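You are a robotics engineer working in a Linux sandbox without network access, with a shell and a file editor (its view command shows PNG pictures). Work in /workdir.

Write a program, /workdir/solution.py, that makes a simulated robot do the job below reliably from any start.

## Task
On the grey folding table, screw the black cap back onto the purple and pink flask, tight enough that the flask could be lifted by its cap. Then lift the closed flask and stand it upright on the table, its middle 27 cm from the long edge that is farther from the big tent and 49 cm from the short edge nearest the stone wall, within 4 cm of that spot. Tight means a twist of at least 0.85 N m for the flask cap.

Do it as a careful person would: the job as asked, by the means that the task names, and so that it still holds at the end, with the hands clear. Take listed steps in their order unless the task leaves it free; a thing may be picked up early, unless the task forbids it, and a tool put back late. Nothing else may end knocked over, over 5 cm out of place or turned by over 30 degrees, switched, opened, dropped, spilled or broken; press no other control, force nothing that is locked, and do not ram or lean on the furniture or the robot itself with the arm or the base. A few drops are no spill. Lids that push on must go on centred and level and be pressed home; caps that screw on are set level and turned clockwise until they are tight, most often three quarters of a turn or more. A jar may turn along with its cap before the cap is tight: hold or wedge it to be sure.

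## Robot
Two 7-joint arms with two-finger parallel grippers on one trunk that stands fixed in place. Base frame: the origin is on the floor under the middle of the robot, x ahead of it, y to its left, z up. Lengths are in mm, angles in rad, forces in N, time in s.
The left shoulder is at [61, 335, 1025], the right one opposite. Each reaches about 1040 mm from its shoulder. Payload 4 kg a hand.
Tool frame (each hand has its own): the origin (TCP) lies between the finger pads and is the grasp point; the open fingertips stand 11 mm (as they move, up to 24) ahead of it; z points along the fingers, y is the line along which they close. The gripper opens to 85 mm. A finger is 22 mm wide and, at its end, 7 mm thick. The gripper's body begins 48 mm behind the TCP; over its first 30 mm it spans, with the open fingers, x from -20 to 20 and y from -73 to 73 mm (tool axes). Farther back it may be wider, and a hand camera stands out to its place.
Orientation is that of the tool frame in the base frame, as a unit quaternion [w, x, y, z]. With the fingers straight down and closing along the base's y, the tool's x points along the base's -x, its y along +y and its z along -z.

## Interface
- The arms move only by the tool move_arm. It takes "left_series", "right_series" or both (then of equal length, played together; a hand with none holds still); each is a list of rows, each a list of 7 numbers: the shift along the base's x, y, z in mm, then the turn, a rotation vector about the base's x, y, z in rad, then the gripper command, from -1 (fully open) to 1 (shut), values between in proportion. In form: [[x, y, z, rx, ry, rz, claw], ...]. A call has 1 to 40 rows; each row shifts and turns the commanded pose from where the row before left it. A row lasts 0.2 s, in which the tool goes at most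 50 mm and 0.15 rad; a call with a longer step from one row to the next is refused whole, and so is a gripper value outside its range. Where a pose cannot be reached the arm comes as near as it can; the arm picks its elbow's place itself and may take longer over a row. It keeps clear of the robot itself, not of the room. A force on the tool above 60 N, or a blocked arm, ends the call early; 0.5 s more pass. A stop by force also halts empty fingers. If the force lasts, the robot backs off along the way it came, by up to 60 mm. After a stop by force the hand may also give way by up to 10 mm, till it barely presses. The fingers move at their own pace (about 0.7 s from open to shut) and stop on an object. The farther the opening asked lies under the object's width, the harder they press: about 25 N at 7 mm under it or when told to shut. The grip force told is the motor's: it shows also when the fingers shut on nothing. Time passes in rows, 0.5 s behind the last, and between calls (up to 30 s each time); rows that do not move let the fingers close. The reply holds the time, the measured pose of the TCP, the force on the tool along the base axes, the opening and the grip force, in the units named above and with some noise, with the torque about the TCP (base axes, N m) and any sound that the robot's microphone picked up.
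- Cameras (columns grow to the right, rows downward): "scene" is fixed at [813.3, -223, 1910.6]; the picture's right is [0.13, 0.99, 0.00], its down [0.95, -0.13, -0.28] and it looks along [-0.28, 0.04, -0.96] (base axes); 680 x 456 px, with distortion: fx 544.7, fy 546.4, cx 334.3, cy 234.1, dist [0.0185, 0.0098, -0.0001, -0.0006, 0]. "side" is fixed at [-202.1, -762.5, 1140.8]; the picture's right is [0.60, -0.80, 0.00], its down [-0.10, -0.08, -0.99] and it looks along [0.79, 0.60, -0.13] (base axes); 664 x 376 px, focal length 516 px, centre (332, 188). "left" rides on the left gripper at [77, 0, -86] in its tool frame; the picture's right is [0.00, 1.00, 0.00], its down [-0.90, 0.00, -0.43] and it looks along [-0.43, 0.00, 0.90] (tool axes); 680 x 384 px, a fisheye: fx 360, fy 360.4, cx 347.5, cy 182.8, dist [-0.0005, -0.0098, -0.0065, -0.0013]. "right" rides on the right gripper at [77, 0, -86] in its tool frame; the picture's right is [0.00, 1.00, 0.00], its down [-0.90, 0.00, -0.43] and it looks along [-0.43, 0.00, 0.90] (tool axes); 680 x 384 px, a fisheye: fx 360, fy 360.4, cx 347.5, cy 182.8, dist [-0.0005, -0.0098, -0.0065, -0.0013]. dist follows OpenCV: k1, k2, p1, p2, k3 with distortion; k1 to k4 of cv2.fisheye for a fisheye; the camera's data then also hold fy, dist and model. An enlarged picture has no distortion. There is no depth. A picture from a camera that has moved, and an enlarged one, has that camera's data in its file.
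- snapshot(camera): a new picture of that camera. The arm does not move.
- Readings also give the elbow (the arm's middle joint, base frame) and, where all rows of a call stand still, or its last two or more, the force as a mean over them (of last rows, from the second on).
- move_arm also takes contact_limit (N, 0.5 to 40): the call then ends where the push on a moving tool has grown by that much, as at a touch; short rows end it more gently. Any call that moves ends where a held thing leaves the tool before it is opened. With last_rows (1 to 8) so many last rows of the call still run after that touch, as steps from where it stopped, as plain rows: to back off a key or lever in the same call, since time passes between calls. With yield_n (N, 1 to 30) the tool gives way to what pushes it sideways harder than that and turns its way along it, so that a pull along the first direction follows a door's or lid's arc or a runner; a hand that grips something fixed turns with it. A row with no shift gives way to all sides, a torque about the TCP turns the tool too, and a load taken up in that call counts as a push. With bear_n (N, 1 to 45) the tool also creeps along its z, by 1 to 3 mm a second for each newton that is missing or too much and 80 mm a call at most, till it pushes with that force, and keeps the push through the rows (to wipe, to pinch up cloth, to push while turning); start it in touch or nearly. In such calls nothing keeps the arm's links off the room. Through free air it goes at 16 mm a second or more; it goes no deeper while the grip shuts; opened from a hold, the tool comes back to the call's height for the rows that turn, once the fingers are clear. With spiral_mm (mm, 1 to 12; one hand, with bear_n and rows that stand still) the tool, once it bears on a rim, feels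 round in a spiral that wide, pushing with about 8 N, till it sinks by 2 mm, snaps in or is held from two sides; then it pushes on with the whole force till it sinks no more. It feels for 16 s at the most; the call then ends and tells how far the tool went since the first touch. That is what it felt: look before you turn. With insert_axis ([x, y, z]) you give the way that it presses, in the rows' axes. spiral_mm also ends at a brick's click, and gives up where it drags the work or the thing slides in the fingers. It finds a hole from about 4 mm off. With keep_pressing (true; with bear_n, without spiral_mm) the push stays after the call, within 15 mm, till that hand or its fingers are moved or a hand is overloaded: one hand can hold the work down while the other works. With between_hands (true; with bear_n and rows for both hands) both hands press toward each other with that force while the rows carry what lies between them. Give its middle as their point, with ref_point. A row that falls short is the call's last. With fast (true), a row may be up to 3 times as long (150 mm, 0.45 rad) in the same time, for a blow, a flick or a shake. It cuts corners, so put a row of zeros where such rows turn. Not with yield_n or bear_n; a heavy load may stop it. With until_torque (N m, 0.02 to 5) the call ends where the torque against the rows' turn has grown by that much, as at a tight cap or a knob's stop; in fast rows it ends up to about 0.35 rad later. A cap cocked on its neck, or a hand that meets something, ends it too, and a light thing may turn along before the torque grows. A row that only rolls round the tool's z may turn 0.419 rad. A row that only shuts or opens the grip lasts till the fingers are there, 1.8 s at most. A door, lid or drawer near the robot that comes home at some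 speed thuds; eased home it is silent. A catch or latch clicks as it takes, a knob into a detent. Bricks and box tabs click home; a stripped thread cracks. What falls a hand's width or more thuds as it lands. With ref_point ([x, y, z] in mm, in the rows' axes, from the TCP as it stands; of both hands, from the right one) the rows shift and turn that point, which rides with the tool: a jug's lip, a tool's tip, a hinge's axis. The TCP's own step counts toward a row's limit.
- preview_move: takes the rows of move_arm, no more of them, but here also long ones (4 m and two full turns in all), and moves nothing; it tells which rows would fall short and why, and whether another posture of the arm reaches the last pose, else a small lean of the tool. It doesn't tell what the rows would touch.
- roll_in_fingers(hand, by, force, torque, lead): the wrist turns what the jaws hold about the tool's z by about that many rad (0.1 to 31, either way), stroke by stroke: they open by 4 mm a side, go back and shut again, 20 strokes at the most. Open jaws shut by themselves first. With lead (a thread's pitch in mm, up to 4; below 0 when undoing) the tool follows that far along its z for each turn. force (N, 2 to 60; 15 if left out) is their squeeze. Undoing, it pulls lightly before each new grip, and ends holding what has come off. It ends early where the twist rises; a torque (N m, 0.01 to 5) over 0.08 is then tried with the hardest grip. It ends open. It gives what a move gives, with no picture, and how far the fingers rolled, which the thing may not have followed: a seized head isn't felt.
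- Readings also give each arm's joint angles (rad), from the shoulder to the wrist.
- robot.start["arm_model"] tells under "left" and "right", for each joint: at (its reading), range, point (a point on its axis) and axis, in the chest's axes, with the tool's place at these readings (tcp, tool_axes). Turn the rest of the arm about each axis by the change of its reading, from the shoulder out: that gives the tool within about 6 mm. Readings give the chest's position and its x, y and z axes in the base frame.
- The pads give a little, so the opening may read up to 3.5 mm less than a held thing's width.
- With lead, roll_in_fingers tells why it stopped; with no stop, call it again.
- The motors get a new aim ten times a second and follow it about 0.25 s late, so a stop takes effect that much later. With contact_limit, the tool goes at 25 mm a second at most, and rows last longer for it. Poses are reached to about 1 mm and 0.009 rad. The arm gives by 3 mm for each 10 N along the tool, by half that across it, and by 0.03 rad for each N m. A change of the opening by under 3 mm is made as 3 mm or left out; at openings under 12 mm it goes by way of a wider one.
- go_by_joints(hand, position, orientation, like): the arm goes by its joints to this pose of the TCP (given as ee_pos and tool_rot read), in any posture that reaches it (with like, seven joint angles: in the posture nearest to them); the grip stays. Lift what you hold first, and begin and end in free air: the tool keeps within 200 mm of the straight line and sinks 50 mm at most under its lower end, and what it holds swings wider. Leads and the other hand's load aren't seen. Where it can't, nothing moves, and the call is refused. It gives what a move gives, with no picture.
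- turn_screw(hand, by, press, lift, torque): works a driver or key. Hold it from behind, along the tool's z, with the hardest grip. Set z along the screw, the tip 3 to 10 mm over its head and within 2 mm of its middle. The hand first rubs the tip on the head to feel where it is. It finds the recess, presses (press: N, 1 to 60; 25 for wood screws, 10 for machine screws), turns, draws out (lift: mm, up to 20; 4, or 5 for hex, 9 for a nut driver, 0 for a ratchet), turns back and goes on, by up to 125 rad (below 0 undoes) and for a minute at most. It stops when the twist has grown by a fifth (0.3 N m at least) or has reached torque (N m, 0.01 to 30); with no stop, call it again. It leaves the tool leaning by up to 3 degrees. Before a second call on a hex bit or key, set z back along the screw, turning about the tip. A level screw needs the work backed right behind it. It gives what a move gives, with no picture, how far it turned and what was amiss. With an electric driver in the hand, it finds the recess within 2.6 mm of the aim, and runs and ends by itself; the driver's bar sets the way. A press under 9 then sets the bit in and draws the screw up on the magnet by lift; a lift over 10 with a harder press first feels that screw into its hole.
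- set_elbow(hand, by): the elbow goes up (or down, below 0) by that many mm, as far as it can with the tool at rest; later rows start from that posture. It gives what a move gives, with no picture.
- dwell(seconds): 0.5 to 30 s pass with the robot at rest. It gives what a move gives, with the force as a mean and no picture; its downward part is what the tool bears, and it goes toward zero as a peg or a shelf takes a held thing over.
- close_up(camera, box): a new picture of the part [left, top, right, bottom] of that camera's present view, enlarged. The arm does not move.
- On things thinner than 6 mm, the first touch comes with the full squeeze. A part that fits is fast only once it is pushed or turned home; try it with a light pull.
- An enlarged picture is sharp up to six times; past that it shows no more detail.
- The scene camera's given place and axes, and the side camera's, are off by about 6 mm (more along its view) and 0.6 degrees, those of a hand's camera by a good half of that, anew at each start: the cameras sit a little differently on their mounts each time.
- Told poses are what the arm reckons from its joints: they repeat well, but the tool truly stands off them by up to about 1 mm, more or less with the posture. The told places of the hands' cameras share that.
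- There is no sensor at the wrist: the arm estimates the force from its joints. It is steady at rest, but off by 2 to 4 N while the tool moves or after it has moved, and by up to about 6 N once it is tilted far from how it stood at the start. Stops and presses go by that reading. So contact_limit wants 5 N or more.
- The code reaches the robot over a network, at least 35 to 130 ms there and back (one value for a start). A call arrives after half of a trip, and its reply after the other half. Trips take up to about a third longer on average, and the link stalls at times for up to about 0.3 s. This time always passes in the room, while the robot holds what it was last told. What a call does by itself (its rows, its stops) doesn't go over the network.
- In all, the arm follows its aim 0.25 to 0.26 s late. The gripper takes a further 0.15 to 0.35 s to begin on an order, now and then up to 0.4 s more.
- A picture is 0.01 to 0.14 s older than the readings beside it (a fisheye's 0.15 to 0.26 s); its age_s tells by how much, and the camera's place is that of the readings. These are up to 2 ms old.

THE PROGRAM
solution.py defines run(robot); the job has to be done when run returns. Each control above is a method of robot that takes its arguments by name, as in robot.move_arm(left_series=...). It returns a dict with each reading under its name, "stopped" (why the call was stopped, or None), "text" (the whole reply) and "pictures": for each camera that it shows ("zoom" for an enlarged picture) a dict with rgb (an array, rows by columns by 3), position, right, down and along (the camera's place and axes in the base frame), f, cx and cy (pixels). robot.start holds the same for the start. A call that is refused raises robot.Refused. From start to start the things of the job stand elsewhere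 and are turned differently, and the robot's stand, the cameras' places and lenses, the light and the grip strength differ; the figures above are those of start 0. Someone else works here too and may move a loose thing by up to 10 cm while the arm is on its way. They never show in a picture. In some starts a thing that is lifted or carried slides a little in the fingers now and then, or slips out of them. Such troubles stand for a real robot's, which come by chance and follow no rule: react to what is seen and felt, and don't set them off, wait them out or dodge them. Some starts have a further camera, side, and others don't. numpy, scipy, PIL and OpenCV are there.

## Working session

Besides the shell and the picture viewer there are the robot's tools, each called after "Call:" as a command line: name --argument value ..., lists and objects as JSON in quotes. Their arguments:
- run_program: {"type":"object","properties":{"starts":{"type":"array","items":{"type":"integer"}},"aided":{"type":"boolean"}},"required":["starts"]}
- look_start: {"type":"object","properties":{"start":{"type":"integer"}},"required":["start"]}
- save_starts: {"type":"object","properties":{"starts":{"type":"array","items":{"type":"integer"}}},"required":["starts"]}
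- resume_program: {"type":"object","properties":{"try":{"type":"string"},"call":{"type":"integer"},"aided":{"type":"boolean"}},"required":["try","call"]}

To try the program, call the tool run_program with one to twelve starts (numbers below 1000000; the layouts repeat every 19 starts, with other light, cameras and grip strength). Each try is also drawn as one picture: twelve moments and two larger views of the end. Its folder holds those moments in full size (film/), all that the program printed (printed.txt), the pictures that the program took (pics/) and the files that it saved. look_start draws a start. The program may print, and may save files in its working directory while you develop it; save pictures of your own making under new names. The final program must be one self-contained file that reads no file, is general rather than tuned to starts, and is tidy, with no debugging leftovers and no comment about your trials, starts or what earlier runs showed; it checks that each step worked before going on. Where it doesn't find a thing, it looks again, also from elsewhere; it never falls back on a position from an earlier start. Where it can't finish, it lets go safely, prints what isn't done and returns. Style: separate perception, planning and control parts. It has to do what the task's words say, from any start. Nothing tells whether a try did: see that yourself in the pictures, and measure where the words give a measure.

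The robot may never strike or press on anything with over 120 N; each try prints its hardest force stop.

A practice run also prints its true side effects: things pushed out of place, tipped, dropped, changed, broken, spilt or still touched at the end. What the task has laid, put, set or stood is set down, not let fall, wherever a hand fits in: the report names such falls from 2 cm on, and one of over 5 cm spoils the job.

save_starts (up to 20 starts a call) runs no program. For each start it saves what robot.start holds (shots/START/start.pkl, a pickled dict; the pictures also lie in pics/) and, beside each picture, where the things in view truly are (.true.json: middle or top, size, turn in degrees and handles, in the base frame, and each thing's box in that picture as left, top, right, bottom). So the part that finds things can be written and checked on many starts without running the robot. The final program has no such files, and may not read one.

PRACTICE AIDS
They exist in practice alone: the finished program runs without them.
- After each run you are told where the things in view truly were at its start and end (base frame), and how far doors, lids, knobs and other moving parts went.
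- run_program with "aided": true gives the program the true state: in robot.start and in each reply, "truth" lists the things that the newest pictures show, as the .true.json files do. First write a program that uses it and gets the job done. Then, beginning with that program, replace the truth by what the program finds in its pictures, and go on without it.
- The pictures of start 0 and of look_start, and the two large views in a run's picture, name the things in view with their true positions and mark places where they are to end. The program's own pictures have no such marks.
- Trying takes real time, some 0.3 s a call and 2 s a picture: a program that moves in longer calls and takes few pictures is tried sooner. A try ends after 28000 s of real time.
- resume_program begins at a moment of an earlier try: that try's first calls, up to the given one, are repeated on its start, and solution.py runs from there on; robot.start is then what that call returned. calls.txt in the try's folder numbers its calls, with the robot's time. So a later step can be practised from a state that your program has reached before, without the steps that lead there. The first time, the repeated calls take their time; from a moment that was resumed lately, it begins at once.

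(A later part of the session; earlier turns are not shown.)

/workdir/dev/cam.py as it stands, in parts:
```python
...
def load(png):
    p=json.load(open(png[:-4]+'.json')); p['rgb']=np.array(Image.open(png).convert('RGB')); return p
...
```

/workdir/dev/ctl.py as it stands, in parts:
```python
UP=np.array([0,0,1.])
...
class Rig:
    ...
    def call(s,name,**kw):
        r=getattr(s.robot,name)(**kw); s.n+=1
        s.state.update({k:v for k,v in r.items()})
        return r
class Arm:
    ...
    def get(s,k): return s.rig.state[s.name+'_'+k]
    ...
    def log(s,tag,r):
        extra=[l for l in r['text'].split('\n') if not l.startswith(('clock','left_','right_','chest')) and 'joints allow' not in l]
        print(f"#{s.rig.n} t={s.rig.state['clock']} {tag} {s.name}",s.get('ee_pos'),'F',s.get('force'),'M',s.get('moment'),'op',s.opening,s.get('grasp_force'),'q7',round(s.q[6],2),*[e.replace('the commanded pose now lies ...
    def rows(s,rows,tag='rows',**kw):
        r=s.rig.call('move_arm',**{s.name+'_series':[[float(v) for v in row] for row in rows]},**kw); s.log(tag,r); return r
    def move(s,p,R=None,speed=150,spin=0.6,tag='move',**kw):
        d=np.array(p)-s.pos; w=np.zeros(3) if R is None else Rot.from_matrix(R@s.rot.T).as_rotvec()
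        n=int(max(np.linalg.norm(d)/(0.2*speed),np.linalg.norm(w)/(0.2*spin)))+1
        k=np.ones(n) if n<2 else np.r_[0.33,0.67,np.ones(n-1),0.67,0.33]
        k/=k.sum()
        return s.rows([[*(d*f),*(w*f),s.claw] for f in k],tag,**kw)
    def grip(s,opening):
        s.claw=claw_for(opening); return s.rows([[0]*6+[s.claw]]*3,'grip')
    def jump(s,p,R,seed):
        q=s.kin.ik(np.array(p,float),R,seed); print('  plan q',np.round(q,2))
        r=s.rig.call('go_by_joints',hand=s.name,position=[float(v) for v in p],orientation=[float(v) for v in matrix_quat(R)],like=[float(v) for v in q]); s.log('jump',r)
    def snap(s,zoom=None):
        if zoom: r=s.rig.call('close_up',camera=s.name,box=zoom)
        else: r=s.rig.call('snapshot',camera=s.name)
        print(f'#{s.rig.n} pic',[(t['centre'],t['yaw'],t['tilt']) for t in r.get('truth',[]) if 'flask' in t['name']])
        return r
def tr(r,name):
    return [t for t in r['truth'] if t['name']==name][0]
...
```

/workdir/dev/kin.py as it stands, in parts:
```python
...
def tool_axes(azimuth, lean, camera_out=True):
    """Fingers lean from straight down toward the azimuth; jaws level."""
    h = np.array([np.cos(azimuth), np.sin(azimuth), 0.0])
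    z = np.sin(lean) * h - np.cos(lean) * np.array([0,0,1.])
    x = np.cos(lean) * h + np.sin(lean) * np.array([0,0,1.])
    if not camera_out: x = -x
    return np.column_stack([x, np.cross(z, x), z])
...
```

View /workdir/dev/m.png

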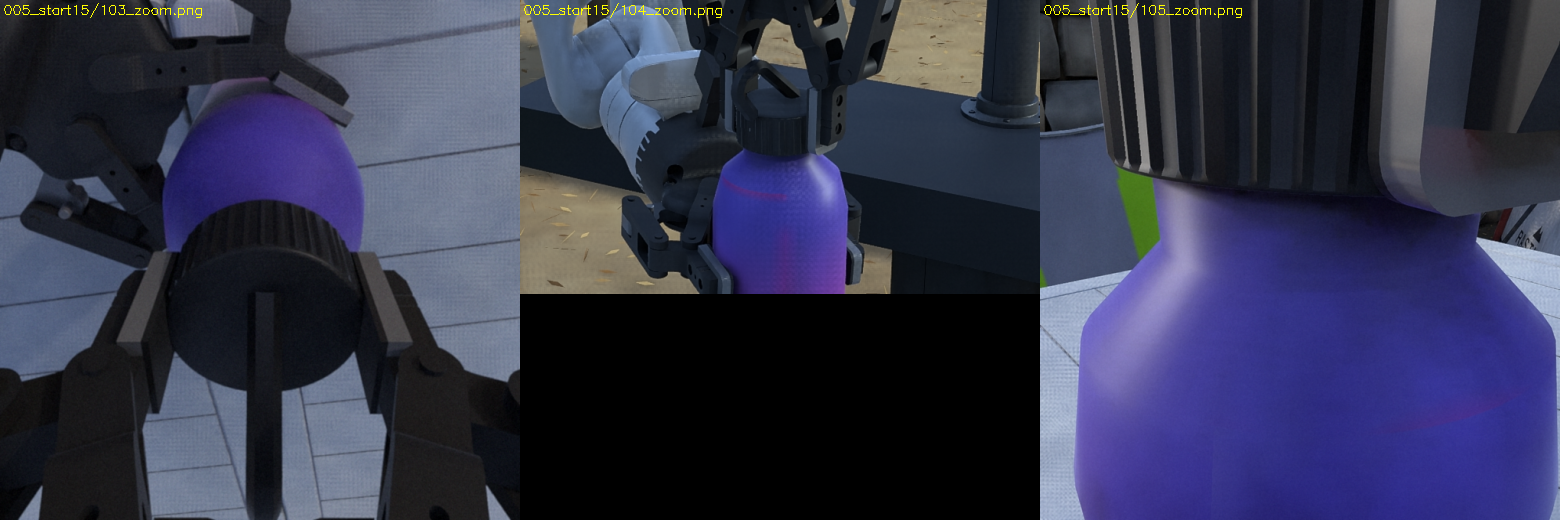

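View /workdir/runs/006_start15/film.png

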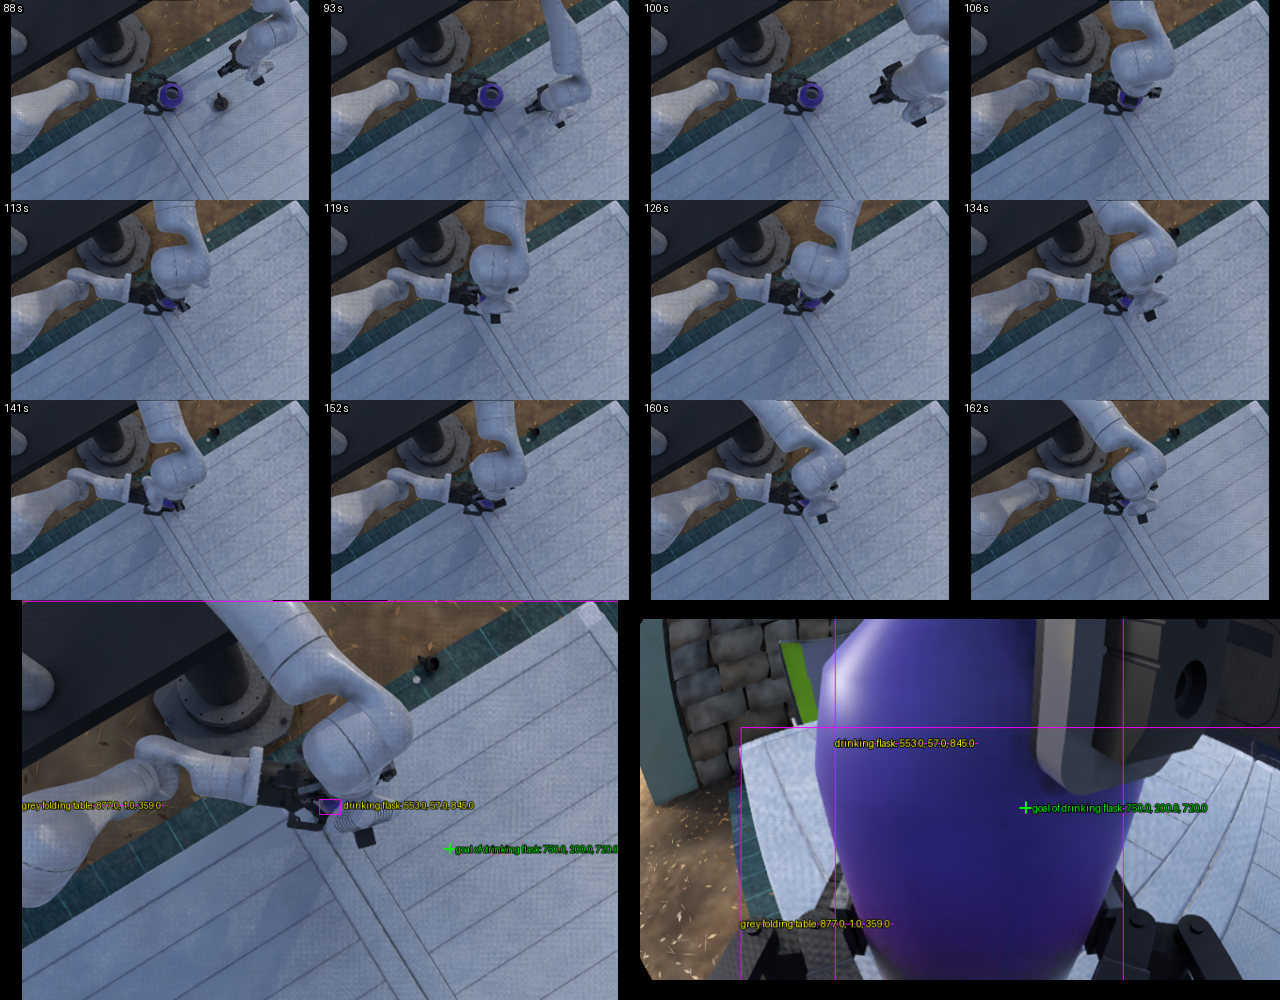

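```bash
cd /workdir/dev; cat > exp3.py <<'E'
def show(g,r): print('    R',g.state['right_force'],g.state['right_moment'][2],[(t['centre'],t['yaw'],t['tilt']) for t in r['truth'] if 'flask' in t['name']])
def run(robot):
    g=Rig(robot); L=Arm(g,'left'); Rr=Arm(g,'right')
    L.log('start',robot.start)
    r=g.call('dwell',seconds=1); L.log('dwell',r); show(g,r)
    show(g,L.rows([[0]*6+[1]]*2))
    show(g,L.rows([[0]*6+[1]]*2))
    show(g,L.rows([[0]*6+[1]]*10,bear_n=20))
    show(g,L.rows([[0,0,0,0,0,-0.1,1]]*6,bear_n=20))
    show(g,L.rows([[0]*6+[1]]*2))
    show(g,L.grip(49))
    show(g,L.grip(55))
    Rr.snap([200,0,500,200])
E
cat kin.py model.py ctl.py exp3.py > ../solution.py
```

```text
(no output)
```

Call:
resume_program --try "005_start15" --call 86 --aided true

```text
start 15: the program ran to its end; ended at 140 s after 9 calls; force stops 0; side effects: flask is still touched; picture: runs/007_start15/film.png
truly, at the start (base frame, mm): drinking flask middle [678.0, -155.0, 828.0], turned 79.0 degrees; grey folding table top [877.0, 1.0, 720.0], turned -180.0 degrees
truly, at the end (base frame, mm): drinking flask middle [554.0, 57.0, 829.0], turned 77.0 degrees; grey folding table top [877.0, 1.0, 720.0], turned 180.0 degrees; flask cap middle [570.0, 54.0, 956.0], turned -51.0 degrees; grey folding table middle [877.0, 1.0, 359.0], turned 180.0 degrees
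#0 t=127.0 start left [554.3, 57.4, 961.3] F [-0.2, 2.5, 8.2] M [0.05, -0.05, 0.03] op 49.7 38.1 q7 2.39 1.93 times; it has an f, cx and cy of its own
#1 t=128.6 dwell left [554.3, 57.3, 961.3] F [0.0, 2.1, 8.0] M [0.05, -0.05, 0.02] op 49.7 38.8 q7 2.39
    R [-0.2, -0.8, 2.7] -0.19 [([554.0, 57.0, 829.0], 77.0, 0), ([565.0, 56.0, 967.0], -9.0, 12)]
#2 t=129.6 rows left [554.3, 57.2, 961.3] F [0.6, 2.4, 7.5] M [0.04, -0.1, 0.04] op 49.7 38.6 q7 2.39
    R [0.2, -0.4, 2.8] -0.12 [([554.0, 57.0, 829.0], 77.0, 0), ([565.0, 56.0, 967.0], -9.0, 12)]
#3 t=130.5 rows left [554.3, 57.1, 961.3] F [-0.1, 2.2, 7.7] M [0.02, -0.14, -0.03] op 49.7 38.0 q7 2.39
    R [0.1, -0.9, 2.9] -0.16 [([554.0, 57.0, 829.0], 77.0, 0), ([565.0, 55.0, 967.0], -9.0, 12)]
#4 t=133.1 rows left [554.7, 56.4, 961.1] F [-3.4, 3.8, 20.0] M [-0.01, -0.4, -0.04] op 49.7 38.8 q7 2.38
    R [2.2, -2.2, 2.7] -0.06 [([554.0, 57.0, 829.0], 77.0, 0), ([565.0, 55.0, 967.0], -9.0, 12)]
#5 t=134.8 rows left [558.6, 57.9, 960.5] F [7.2, 1.6, 17.7] M [-0.14, 0.01, 0.13] op 49.7 38.2 q7 2.92
    R [-1.1, -4.4, 3.6] -0.04 [([553.0, 57.0, 829.0], 77.0, 0), ([566.0, 51.0, 966.0], -43.0, 11)]
#6 t=135.8 rows left [558.6, 57.8, 960.5] F [7.2, 1.6, 18.1] M [-0.18, 0.0, 0.13] op 49.7 38.8 q7 2.92
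    R [-1.2, -4.2, 3.5] -0.06 [([553.0, 57.0, 829.0], 77.0, 0), ([566.0, 50.0, 966.0], -43.0, 11)]
#7 t=138.0 grip left [559.4, 57.8, 960.9] F [1.7, 1.2, 0.1] M [-0.02, -0.02, -0.04] op 53.7 19.4 q7 2.92
    R [-1.0, -1.2, 3.1] -0.13 [([554.0, 57.0, 829.0], 77.0, 0), ([570.0, 54.0, 956.0], -51.0, 22)]
#8 t=139.6 grip left [559.1, 57.8, 960.7] F [0.0, -0.3, -0.7] M [-0.08, -0.15, 0.07] op 54.8 0.1 q7 2.93
    R [-0.6, -0.1, 3.5] -0.22 [([554.0, 57.0, 829.0], 77.0, 0), ([570.0, 55.0, 956.0], -51.0, 22)]
#9 pic [([554.0, 57.0, 829.0], 77.0, 0), ([570.0, 54.0, 956.0], -51.0, 22)]
```

```bash
cd /workdir/dev; cat > exp4.py <<'E'
def show(g,r): print('    R',g.state['right_force'],g.state['right_moment'][2],[(t['centre'],t['yaw'],t['tilt']) for t in r['truth'] if 'flask' in t['name']])
def capof(r):
    t=tr(r,'flask cap'); a=np.radians(t['yaw']); c=np.array(t['centre'])-9.5*np.array([np.cos(a),np.sin(a),0]); c[2]=720
    return c,(a)%(2*np.pi)-np.pi
def flaskof(r):
    F=np.array(tr(r,'drinking flask')['centre']); F[2]=720; return F
def run(robot):
    g=Rig(robot); L=Arm(g,'left'); Rr=Arm(g,'right')
    T=np.array(tr(robot.start,'grey folding table')['top'])
    cap=np.array([T[0]-146.5,T[1]-1,720])
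    L.jump([560,200,1050],tool_axes(-0.2,0.3),[0.3,0.6,0,1,0,1.3,-0.5])
    R=tool_axes(-0.2,0.5)
    L.move(cap+UP*24-R[:,2]*130,R)
    cap,az=capof(L.snap())
    G=cap+UP*24+np.array([-np.cos(-0.2),-np.sin(-0.2),0])*5
    L.move(G-R[:,2]*70,R); cap,az=capof(L.snap([170,60,520,383]))
    G=cap+UP*24+np.array([-np.cos(-0.2),-np.sin(-0.2),0])*5
    L.move(G-R[:,2]*20); L.move(G,speed=40,contact_limit=8)
    L.grip(0)
    L.move(L.pos+UP*20,speed=80)
    spot=np.array([T[0]-230,270,720]); R2=tool_axes(0,0.5)
    r=L.move(spot+UP*44-[5,0,0],R2); show(g,r)
    if not r['stopped']:
        L.move(L.pos-UP*30,speed=20,contact_limit=5)
    L.grip(85)
    L.move(L.pos+UP*90)
    Rv=tool_axes(0,0)
    L.move(spot+UP*140,Rv); L.snap()
    az=0.9; Rf=tool_axes(az,np.pi/2-0.1); H=flaskof(robot.start)+UP*112
    pre=H-Rf[:,2]*150
    Rr.jump(pre+UP*200,Rf,[-0.2,1.0,-0.2,2,0.9,-1.5,0.3])
    H=flaskof(Rr.snap())+UP*112
    Rr.move(H-Rf[:,2]*150,Rf);  H=flaskof(Rr.snap())+UP*112
    Rr.move(H-Rf[:,2]*70,Rf);  H=flaskof(Rr.snap())+UP*112
    Rr.move(H,Rf,speed=60)
    Rr.grip(0)
    show(g,Rr.move(Rr.pos+UP*25,speed=60))
    W=np.array([T[0]-320,60,720])
    show(g,Rr.move(W+UP*137,Rf,speed=100))
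    if g.state['right_force'][2]<0: Rr.move(Rr.pos-UP*35,speed=20,contact_limit=7)
    Rr.grip(85); Rr.move(np.r_[Rr.pos[:2],832],Rf); Rr.grip(0)
    c,az=capof(L.snap()); Rv=tool_axes(az,0)
    L.move(c+UP*90,Rv); c,az=capof(L.snap([170,60,520,383]))
    L.move(c+UP*35,Rv); L.move(c+UP*23,Rv,speed=40)
    L.grip(0); r=L.snap([170,60,520,383]); W=flaskof(r)
    show(g,L.move(L.pos+UP*270,speed=100))
    R0=tool_axes(2.3,0)
    show(g,L.move(W+UP*270,tool_axes(1.1,0),speed=100)); show(g,L.move(W+UP*260,R0))
    L.move(W+UP*246,R0,speed=50); L.snap([170,60,520,383])
    if L.opening<45: return
    show(g,L.rows([[0]*6+[1]]*3,'spiral',bear_n=8,spiral_mm=5))
    if L.pos[2]>952: return
    for stroke in range(5):
        for k in range(8):
            n=min(4,int((2.95-L.q[6])/0.2))
            if n<1: break
            r=L.rows([[0,0,0,0,0,-0.2,1]]*n,'turn',bear_n=8,until_torque=0.5); show(g,r)
            if r['stopped']: break
        if r['stopped']: break
        show(g,L.grip(70))
        z=L.pos[2]; az=np.arctan2(L.rot[1,0],L.rot[0,0])
        L.move(L.pos+UP*55)
        L.rows([[0,0,0,0,0,np.pi/8,L.claw]]*8)
        L.move([W[0],W[1],z+20],tool_axes(az+np.pi,0)); L.move([W[0],W[1],z],tool_axes(az+np.pi,0),speed=40)
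        show(g,L.grip(0))
    r=g.call('dwell',seconds=1); L.log('dwell',r); show(g,r)
E
cat kin.py model.py ctl.py exp4.py > ../solution.py
```

```text
(no output)
```

Call:
run_program --starts '[16,10,12]' --aided true

```text
start 16: the program ran to its end; ended at 105 s after 49 calls; force stops 0; side effects: flask is still touched; flask/cap is still touched; picture: runs/008_start16/film.png
truly, at the start (base frame, mm): drinking flask middle [743.0, -144.0, 828.0], turned -141.0 degrees; grey folding table top [877.0, 1.0, 720.0], turned 180.0 degrees
truly, at the end (base frame, mm): drinking flask middle [557.0, 58.0, 829.0], turned -143.0 degrees; grey folding table top [877.0, 1.0, 720.0], turned 180.0 degrees; flask cap middle [563.0, 66.0, 948.0], turned 56.0 degrees; grey folding table middle [877.0, 1.0, 359.0], turned 180.0 degrees
 0)]
#38 t=81.5 move left [557.9, 58.4, 990.0] F [-0.6, 0.2, 0.9] M [0.15, -0.07, 0.1] op 49.7 43.7 q7 -1.58
    R [2.7, -0.1, 1.1] 0.27 [([557.0, 59.0, 828.0], -141.0, 0), ([554.0, 50.0, 994.0], -117.0, 2)]
#39 t=85.0 move left [558.3, 59.3, 979.8] F [0.2, -1.0, 0.2] M [0.28, 0.09, 0.05] op 49.7 44.0 q7 -2.66
    R [3.0, 0.7, 1.9] 0.34 [([557.0, 59.0, 829.0], -141.0, 0), ([564.0, 52.0, 984.0], -48.0, 2)]
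#40 t=86.6 move left [557.5, 58.6, 966.3] F [0.8, -0.9, 2.1] M [0.24, 0.16, 0.09] op 49.7 44.4 q7 -2.66
#41 pic [([557.0, 59.0, 829.0], -141.0, 0), ([564.0, 52.0, 971.0], -48.0, 2)]
#42 t=92.3 spiral left [558.1, 58.8, 945.3] F [0.6, 0.6, 2.2] M [0.09, -0.08, 0.03] op 49.7 44.4 q7 -2.65 the left tool went since the first touch: [-0.3, 0.0, -14.5] stopped in row 3 (left hand): it sank and bears again, or is held from two sides; the commanded pose is now the measured one
    R [1.5, 0.5, 1.4] 0.26 [([557.0, 59.0, 829.0], -141.0, 0), ([564.0, 52.0, 950.0], -48.0, 0)]
#43 t=94.1 turn left [557.5, 58.7, 944.9] F [-2.3, 1.5, 8.4] M [0.0, 0.09, 0.25] op 49.7 44.4 q7 -1.93
    R [1.9, 0.6, 1.3] 0.19 [([557.0, 59.0, 828.0], -141.0, 0), ([557.0, 50.0, 950.0], -94.0, 0)]
#44 t=95.9 turn left [557.5, 58.6, 944.5] F [-4.3, 1.8, 9.1] M [0.01, -0.19, 0.1] op 49.7 44.3 q7 -1.21
    R [2.4, 0.1, 1.4] 0.16 [([558.0, 59.0, 829.0], -141.0, 0), ([551.0, 53.0, 949.0], -140.0, 0)]
#45 t=97.8 turn left [557.8, 59.0, 943.9] F [-3.5, 2.1, 7.3] M [0.19, 0.0, 0.21] op 49.7 43.8 q7 -0.5
    R [3.8, -0.2, 0.8] 0.13 [([558.0, 59.0, 829.0], -141.0, 0), ([549.0, 60.0, 949.0], 175.0, 0)]
#46 t=99.6 turn left [557.8, 59.5, 943.3] F [-2.9, 1.1, 5.2] M [0.24, -0.12, 0.13] op 49.7 43.7 q7 0.21
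    R [3.6, 0.4, 1.6] 0.04 [([558.0, 59.0, 829.0], -141.0, 0), ([552.0, 66.0, 948.0], 129.0, 0)]
#47 t=101.4 turn left [558.2, 59.4, 942.8] F [-2.4, 3.0, 7.6] M [0.1, 0.02, 0.23] op 49.7 44.9 q7 0.91
    R [3.1, -1.0, 0.9] 0.08 [([558.0, 59.0, 829.0], -141.0, 0), ([559.0, 68.0, 948.0], 83.0, 0)]
#48 t=103.0 turn left [557.7, 58.9, 942.4] F [-3.6, 0.6, 2.4] M [-0.02, -0.07, -0.65] op 49.7 44.7 q7 1.34 stopped in row 4 (left hand): the torque grew by the amount asked; the commanded pose is now the measured one
    R [3.1, 0.3, 0.8] 0.97 [([557.0, 58.0, 829.0], -143.0, 0), ([562.0, 66.0, 947.0], 56.0, 0)]
#49 t=104.7 dwell left [558.2, 58.7, 942.4] F [-3.3, -0.5, 1.6] M [-0.04, 0.04, -0.81] op 49.7 44.3 q7 1.34
    R [2.5, 2.2, 1.7] 1.16 [([557.0, 58.0, 829.0], -143.0, 0), ([563.0, 66.0, 948.0], 56.0, 0)]

start 10: the program ran to its end; ended at 117 s after 49 calls; force stops 0; side effects: flask is still touched; flask/cap is still touched; picture: runs/008_start10/film.png
truly, at the start (base frame, mm): drinking flask middle [667.0, -239.0, 828.0], turned -98.0 degrees; grey folding table top [877.0, -49.0, 720.0], turned 180.0 degrees
truly, at the end (base frame, mm): drinking flask middle [553.0, 59.0, 829.0], turned -102.0 degrees; grey folding table top [877.0, -49.0, 720.0], turned 180.0 degrees; flask cap middle [556.0, 68.0, 948.0], turned 57.0 degrees; grey folding table middle [877.0, -49.0, 359.0], turned 180.0 degrees
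 R [-4.7, 0.5, -2.0] -0.61 [([557.0, 60.0, 829.0], -99.0, 0), ([638.0, 268.0, 1017.0], -169.0, 0)]
#38 t=81.7 move left [556.6, 59.0, 989.5] F [-0.6, 0.2, 0.3] M [0.11, 0.05, 0.05] op 49.6 36.9 q7 -1.58
    R [-4.9, 1.1, -2.0] -0.71 [([557.0, 60.0, 828.0], -99.0, 0), ([552.0, 51.0, 994.0], -117.0, 0)]
#39 t=84.8 move left [556.3, 60.6, 979.2] F [0.6, 0.4, -2.1] M [0.08, 0.17, 0.14] op 49.6 36.4 q7 -2.66
    R [-5.0, 0.8, -1.9] -0.66 [([557.0, 60.0, 829.0], -99.0, 0), ([562.0, 54.0, 983.0], -49.0, 0)]
#40 t=86.4 move left [557.5, 60.1, 966.2] F [-0.4, 0.0, 0.5] M [0.06, 0.01, 0.18] op 49.6 36.1 q7 -2.65
#41 pic [([557.0, 60.0, 829.0], -99.0, 0), ([563.0, 53.0, 970.0], -49.0, 0)]
#42 t=104.8 spiral left [552.1, 59.8, 946.7] F [10.3, -0.1, 7.0] M [0.27, -0.02, 0.08] op 49.6 36.7 q7 -2.66 the left tool went since the first touch: [-5.0, -0.1, 0.6]
    R [-10.3, -5.0, 2.2] -0.28 [([555.0, 60.0, 829.0], -100.0, 1), ([558.0, 53.0, 951.0], -48.0, 1)]
#43 t=106.8 turn left [552.0, 59.7, 946.2] F [8.1, -2.7, 8.7] M [0.37, -0.45, 0.12] op 49.6 37.0 q7 -1.94
    R [-10.4, -4.2, 1.7] -0.43 [([555.0, 60.0, 829.0], -100.0, 1), ([551.0, 51.0, 950.0], -94.0, 1)]
#44 t=108.5 turn left [551.5, 59.8, 945.5] F [7.9, -0.9, 6.4] M [0.13, -0.13, 0.22] op 49.6 36.5 q7 -1.23
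    R [-11.3, -4.2, 2.0] -0.49 [([555.0, 60.0, 829.0], -100.0, 1), ([545.0, 54.0, 950.0], -140.0, 1)]
#45 t=110.4 turn left [551.6, 60.3, 945.0] F [7.4, -0.4, 6.9] M [0.41, -0.33, 0.08] op 49.6 36.8 q7 -0.52
    R [-10.9, -4.2, 2.1] -0.44 [([555.0, 60.0, 829.0], -100.0, 1), ([543.0, 61.0, 949.0], 174.0, 1)]
#46 t=112.1 turn left [551.8, 60.8, 944.5] F [9.4, -1.2, 7.6] M [0.45, 0.09, 0.16] op 49.6 36.6 q7 0.19
    R [-11.5, -3.4, 1.1] -0.53 [([555.0, 60.0, 829.0], -100.0, 1), ([546.0, 68.0, 949.0], 128.0, 1)]
#47 t=113.9 turn left [551.5, 60.8, 944.0] F [8.3, 0.0, 8.3] M [0.17, -0.04, 0.28] op 49.6 36.7 q7 0.9
    R [-10.8, -4.3, 0.3] -0.5 [([554.0, 60.0, 829.0], -100.0, 1), ([552.0, 70.0, 948.0], 83.0, 1)]
#48 t=115.4 turn left [551.2, 60.2, 943.7] F [0.8, 1.0, 1.2] M [0.09, 0.25, -0.52] op 49.6 36.6 q7 1.31 stopped in row 4 (left hand): the torque grew by the amount asked; the commanded pose is now the measured one
    R [-4.3, -0.4, -2.2] 0.2 [([553.0, 59.0, 829.0], -101.0, 1), ([556.0, 68.0, 948.0], 56.0, 1)]
#49 t=116.9 dwell left [551.3, 60.4, 943.8] F [0.8, 1.4, 1.3] M [-0.24, 0.59, -0.56] op 49.6 36.6 q7 1.3
    R [-4.2, 0.4, -2.1] 0.2 [([553.0, 59.0, 829.0], -102.0, 1), ([556.0, 68.0, 948.0], 57.0, 1)]

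start 12: the program ran to its end; ended at 116 s after 49 calls; force stops 0; side effects: flask is still touched; flask/cap is still touched; picture: runs/008_start12/film.png
truly, at the start (base frame, mm): drinking flask middle [751.0, -203.0, 828.0], turned -76.0 degrees; grey folding table top [927.0, 1.0, 720.0], turned -180.0 degrees
truly, at the end (base frame, mm): drinking flask middle [604.0, 61.0, 829.0], turned -76.0 degrees; grey folding table top [927.0, 1.0, 720.0], turned 180.0 degrees; flask cap middle [607.0, 70.0, 948.0], turned 62.0 degrees; grey folding table middle [927.0, 1.0, 359.0], turned 180.0 degrees
.6 42.2 q7 -0.3
    R [1.8, -0.3, -0.4] 0.64 [([607.0, 61.0, 829.0], -77.0, 0), ([688.0, 268.0, 1017.0], -169.0, 0)]
#38 t=80.6 move left [607.9, 60.7, 989.6] F [1.6, 0.2, 1.4] M [-0.09, 0.19, -0.02] op 49.6 42.2 q7 -1.51
    R [1.7, 0.4, -0.7] 0.58 [([607.0, 61.0, 829.0], -77.0, 0), ([603.0, 52.0, 993.0], -117.0, 1)]
#39 t=83.8 move left [606.2, 60.5, 979.8] F [1.2, -1.2, 0.9] M [0.11, 0.21, 0.0] op 49.6 42.1 q7 -2.61
    R [1.7, 0.5, -0.5] 0.47 [([607.0, 61.0, 829.0], -77.0, 0), ([613.0, 54.0, 984.0], -48.0, 0)]
#40 t=85.4 move left [607.0, 60.8, 966.0] F [0.7, 1.9, 3.1] M [-0.31, 0.28, -0.05] op 49.6 42.2 q7 -2.63
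#41 pic [([607.0, 61.0, 829.0], -77.0, 0), ([613.0, 54.0, 970.0], -48.0, 0)]
#42 t=104.0 spiral left [601.9, 61.4, 947.4] F [8.6, -1.4, 8.0] M [-0.36, -0.2, -0.01] op 49.6 42.3 q7 -2.62 the left tool went since the first touch: [-5.0, 0.6, 0.7]
    R [-2.6, -1.7, 1.4] 0.62 [([605.0, 60.0, 829.0], -77.0, 1), ([608.0, 54.0, 951.0], -47.0, 1)]
#43 t=105.8 turn left [601.8, 61.4, 946.9] F [7.4, -1.0, 7.2] M [-0.04, -0.25, 0.01] op 49.6 42.2 q7 -1.9
    R [-3.8, -1.7, 2.4] 0.37 [([604.0, 61.0, 829.0], -77.0, 1), ([601.0, 52.0, 950.0], -93.0, 1)]
#44 t=107.6 turn left [601.6, 61.5, 946.5] F [9.5, -0.2, 7.2] M [-0.31, 0.13, 0.08] op 49.6 42.6 q7 -1.18
    R [-4.6, -2.0, 2.9] 0.7 [([604.0, 61.0, 829.0], -77.0, 1), ([594.0, 55.0, 950.0], -139.0, 1)]
#45 t=109.5 turn left [602.0, 61.9, 945.6] F [10.0, -1.6, 7.3] M [-0.02, 0.12, -0.03] op 49.6 42.1 q7 -0.45
    R [-4.4, -0.8, 2.4] 0.68 [([604.0, 61.0, 829.0], -77.0, 1), ([592.0, 63.0, 949.0], 175.0, 1)]
#46 t=111.3 turn left [601.8, 62.1, 945.1] F [9.0, -1.3, 7.8] M [0.13, -0.28, 0.07] op 49.6 41.9 q7 0.27
    R [-5.3, -0.8, 2.5] 0.45 [([604.0, 61.0, 829.0], -77.0, 1), ([595.0, 70.0, 949.0], 130.0, 1)]
#47 t=113.1 turn left [601.5, 62.1, 944.8] F [10.5, -1.3, 6.3] M [-0.04, -0.19, -0.06] op 49.6 42.3 q7 1.0
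    R [-5.0, -0.5, 2.4] 0.69 [([604.0, 61.0, 829.0], -77.0, 1), ([602.0, 71.0, 948.0], 84.0, 1)]
#48 t=114.6 turn left [602.4, 61.8, 944.2] F [1.5, 1.8, 3.2] M [-0.41, 0.15, -1.0] op 49.6 42.8 q7 1.38 stopped in row 3 (left hand): the torque grew by the amount asked; the commanded pose is now the measured one
    R [0.0, 2.2, 1.4] 1.13 [([604.0, 61.0, 829.0], -76.0, 1), ([607.0, 70.0, 948.0], 60.0, 1)]
#49 t=116.2 dwell left [602.2, 61.6, 944.2] F [1.5, 1.8, 2.0] M [-0.21, 0.47, -0.78] op 49.6 42.4 q7 1.35
    R [-1.1, 3.3, 1.0] 1.02 [([604.0, 61.0, 829.0], -76.0, 1), ([607.0, 70.0, 948.0], 62.0, 1)]
```

```bash
cd /workdir/dev; cat > exp5.py <<'E'
def run(robot):
    g=Rig(robot); L=Arm(g,'left'); Rr=Arm(g,'right')
    L.log=lambda *a:None; Rr.log=L.log
    def rd(tag):
        r=g.call('dwell',seconds=1); s=g.state
        print(tag,'q7',s['left_joint angles'][6],'az %.3f'%np.arctan2(L.rot[1,0],L.rot[0,0]),'Raz %.3f'%np.arctan2(Rr.rot[1,2],Rr.rot[0,2]),'Mz',s['left_moment'][2],s['right_moment'][2],'op',L.opening,Rr.opening,[t['yaw'] for t in r['truth'] if 'flask' in t['name']],s.get('heard',''))
    rd('s'); rd('s')
    for k in range(12):
        r=L.rows([[0,0,0,0,0,-0.015,1]]*2); rd(k)
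        if 'heard' in r['text'] or r['stopped']: print(r['text'][-200:])
    L.grip(70); rd('open'); rd('open')
E
cat kin.py model.py ctl.py exp5.py > ../solution.py
```

```text
(no output)
```

Call:
resume_program --try "008_start16" --call 49 --aided true

```text
start 16: the program ran to its end; ended at 145 s after 29 calls; force stops 0; side effects: flask is still touched; picture: runs/009_start16/film.png
truly, at the start (base frame, mm): drinking flask middle [743.0, -144.0, 828.0], turned -141.0 degrees; grey folding table top [877.0, 1.0, 720.0], turned 180.0 degrees
truly, at the end (base frame, mm): drinking flask middle [558.0, 58.0, 829.0], turned -156.0 degrees; grey folding table top [877.0, 1.0, 720.0], turned 180.0 degrees; flask cap middle [566.0, 64.0, 947.0], turned 39.0 degrees; grey folding table middle [877.0, 1.0, 359.0], turned 180.0 degrees
s q7 1.337 az -2.163 Raz 0.907 Mz -0.73 1.08 op 49.7 74.8 [-143.0, 56.0] 
s q7 1.337 az -2.162 Raz 0.909 Mz -0.68 1.02 op 49.7 74.8 [-143.0, 56.0] 
0 q7 1.351 az -2.179 Raz 0.892 Mz -0.16 0.42 op 49.7 74.8 [-144.0, 55.0] 
1 q7 1.363 az -2.192 Raz 0.881 Mz 0.12 0.17 op 49.7 74.8 [-145.0, 54.0] 
2 q7 1.381 az -2.210 Raz 0.864 Mz 0.66 -0.29 op 49.7 74.8 [-146.0, 53.0] 
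3 q7 1.408 az -2.241 Raz 0.859 Mz 0.79 -0.33 op 49.7 74.4 [-148.0, 52.0] 
4 q7 1.431 az -2.268 Raz 0.860 Mz 0.71 -0.32 op 49.7 74.4 [-149.0, 50.0] 
5 q7 1.461 az -2.303 Raz 0.863 Mz 0.52 -0.2 op 49.7 74.0 [-151.0, 48.0] 
6 q7 1.497 az -2.340 Raz 0.870 Mz 0.27 -0.08 op 49.7 73.6 [-153.0, 46.0] 
7 q7 1.531 az -2.377 Raz 0.865 Mz 0.53 -0.28 op 49.7 73.2 [-155.0, 44.0] 
8 q7 1.553 az -2.401 Raz 0.853 Mz 0.9 -0.48 op 49.7 72.8 [-157.0, 42.0] 
9 q7 1.583 az -2.435 Raz 0.849 Mz 1.08 -0.68 op 49.7 72.8 [-157.0, 41.0] 
10 q7 1.607 az -2.465 Raz 0.849 Mz 1.12 -0.8 op 49.7 72.8 [-157.0, 39.0] 
11 q7 1.637 az -2.494 Raz 0.846 Mz 1.32 -0.88 op 49.7 72.8 [-158.0, 37.0] 
open q7 1.637 az -2.499 Raz 0.877 Mz 0.14 0.23 op 69.9 72.8 [-156.0, 39.0] 
open q7 1.637 az -2.499 Raz 0.876 Mz 0.14 0.23 op 69.9 72.8 [-156.0, 39.0]
```

Call:
resume_program --try "008_start10" --call 49 --aided true

```text
start 10: the program ran to its end; ended at 155 s after 29 calls; force stops 0; side effects: flask is still touched; picture: runs/010_start10/film.png
truly, at the start (base frame, mm): drinking flask middle [667.0, -239.0, 828.0], turned -98.0 degrees; grey folding table top [877.0, -49.0, 720.0], turned 180.0 degrees
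truly, at the end (base frame, mm): drinking flask middle [553.0, 59.0, 829.0], turned -104.0 degrees; grey folding table top [877.0, -49.0, 720.0], turned 180.0 degrees; flask cap middle [559.0, 66.0, 948.0], turned 43.0 degrees; grey folding table middle [877.0, -49.0, 359.0], turned 180.0 degrees
s q7 1.297 az -2.133 Raz 0.905 Mz -0.54 0.3 op 49.6 72.8 [-102.0, 57.0] 
s q7 1.293 az -2.129 Raz 0.905 Mz -0.42 0.09 op 49.6 72.8 [-102.0, 57.0] 
0 q7 1.304 az -2.144 Raz 0.891 Mz -0.04 -0.39 op 49.6 72.8 [-102.0, 57.0] 
1 q7 1.323 az -2.168 Raz 0.875 Mz 0.6 -1.12 op 49.6 72.8 [-104.0, 55.0] 
2 q7 1.34 az -2.187 Raz 0.869 Mz 0.66 -1.11 op 49.6 72.8 [-104.0, 54.0] 
3 q7 1.368 az -2.215 Raz 0.866 Mz 0.97 -1.4 op 49.6 72.8 [-104.0, 53.0] 
4 q7 1.389 az -2.239 Raz 0.866 Mz 0.84 -1.22 op 49.6 72.8 [-104.0, 51.0] 
5 q7 1.417 az -2.270 Raz 0.861 Mz 1.15 -1.48 op 49.6 72.8 [-105.0, 50.0] 
6 q7 1.44 az -2.295 Raz 0.861 Mz 1.25 -1.57 op 49.6 72.8 [-105.0, 48.0] 
7 q7 1.466 az -2.325 Raz 0.858 Mz 1.18 -1.42 op 49.6 72.8 [-105.0, 47.0] 
8 q7 1.494 az -2.356 Raz 0.857 Mz 1.28 -1.5 op 49.6 72.8 [-106.0, 45.0] 
9 q7 1.515 az -2.379 Raz 0.853 Mz 1.45 -1.69 op 49.6 72.8 [-106.0, 44.0] 
10 q7 1.539 az -2.405 Raz 0.848 Mz 1.61 -1.92 op 49.6 73.2 [-106.0, 42.0] 
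11 q7 1.567 az -2.437 Raz 0.848 Mz 1.64 -2.01 op 49.6 73.2 [-107.0, 41.0] 
open q7 1.62 az -2.488 Raz 0.890 Mz 0.2 -0.54 op 70.5 73.2 [-104.0, 43.0] 
open q7 1.62 az -2.488 Raz 0.890 Mz 0.21 -0.54 op 70.5 73.2 [-104.0, 43.0]
```

```bash
cd /workdir/dev; python3 - <<'E'
from cam import *; from kin import *
import re
np.set_printoptions(precision=2,suppress=True,linewidth=160)
pics=[p for p in sorted(glob.glob('../runs/004_start15/pics/0*.png')) if '/000' not in p and 'side' not in p]
lines=[l for l in open('../runs/004_start15/printed.txt') if ' pic ' in l]
for p,l in list(zip(pics,lines))[::2]:
    v=re.findall(r'\[([-\d., ]+)\]',l.split('[(')[0]); pos=np.array(eval(v[-2])); q=eval(v[-1])
    R=Rot.from_quat([*q[1:],q[0]]).as_matrix(); j=load(p)
    print(p[-14:],l.split()[2],R.T@(j['position']-pos),R.T@j['along'],j['f'],j['cx'],j['cy'])
a=cv2.imread('../runs/004_start15/pics/006_zoom.png')[330:600,0:220]
b=cv2.imread('../runs/005_start15/pics/067_zoom.png')[330:600,0:220]
c=cv2.imread('../runs/003_start0/pics/011_zoom.png')[70:340,230:450]
d=cv2.imread('../runs/003_start0/pics/007_zoom.png')[150:420,100:370]
im=np.hstack([a,b,c,d]); im=(255*(im/255.)**0.55).astype(np.uint8)
cv2.imwrite('m.png',cv2.resize(im,None,fx=1.75,fy=1.75,interpolation=cv2.INTER_CUBIC))
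E
```

```text
s/003_left.png left [ 76.33  -0.23 -85.76] [-0.43  0.    0.9 ] 360.0 347.5 182.8
s/006_zoom.png left [ 76.43  -0.21 -85.8 ] [-0.43  0.    0.9 ] 563.9 345.8 254.7
s/012_zoom.png left [ 76.5   -0.34 -85.77] [-0.43 -0.    0.9 ] 563.9 345.8 254.7
s/024_zoom.png left [ 76.33  -0.57 -85.85] [-0.43  0.    0.9 ] 563.9 345.8 254.7
/029_right.png right [ 75.7    1.44 -85.39] [-0.43  0.    0.9 ] 360.0 347.5 182.8
/033_right.png right [ 75.62   1.66 -85.31] [-0.43  0.    0.9 ] 360.0 347.5 182.8
/037_right.png right [ 75.72   1.24 -85.27] [-0.43  0.    0.9 ] 360.0 347.5 182.8
/046_right.png right [ 75.73   1.88 -85.2 ] [-0.43 -0.    0.9 ] 360.0 347.5 182.8
s/054_zoom.png left [ 76.6    0.33 -85.5 ] [-0.43  0.    0.9 ] 563.9 345.8 254.7
s/059_zoom.png left [ 76.27  -0.04 -85.88] [-0.43 -0.    0.9 ] 563.9 345.8 254.7
```

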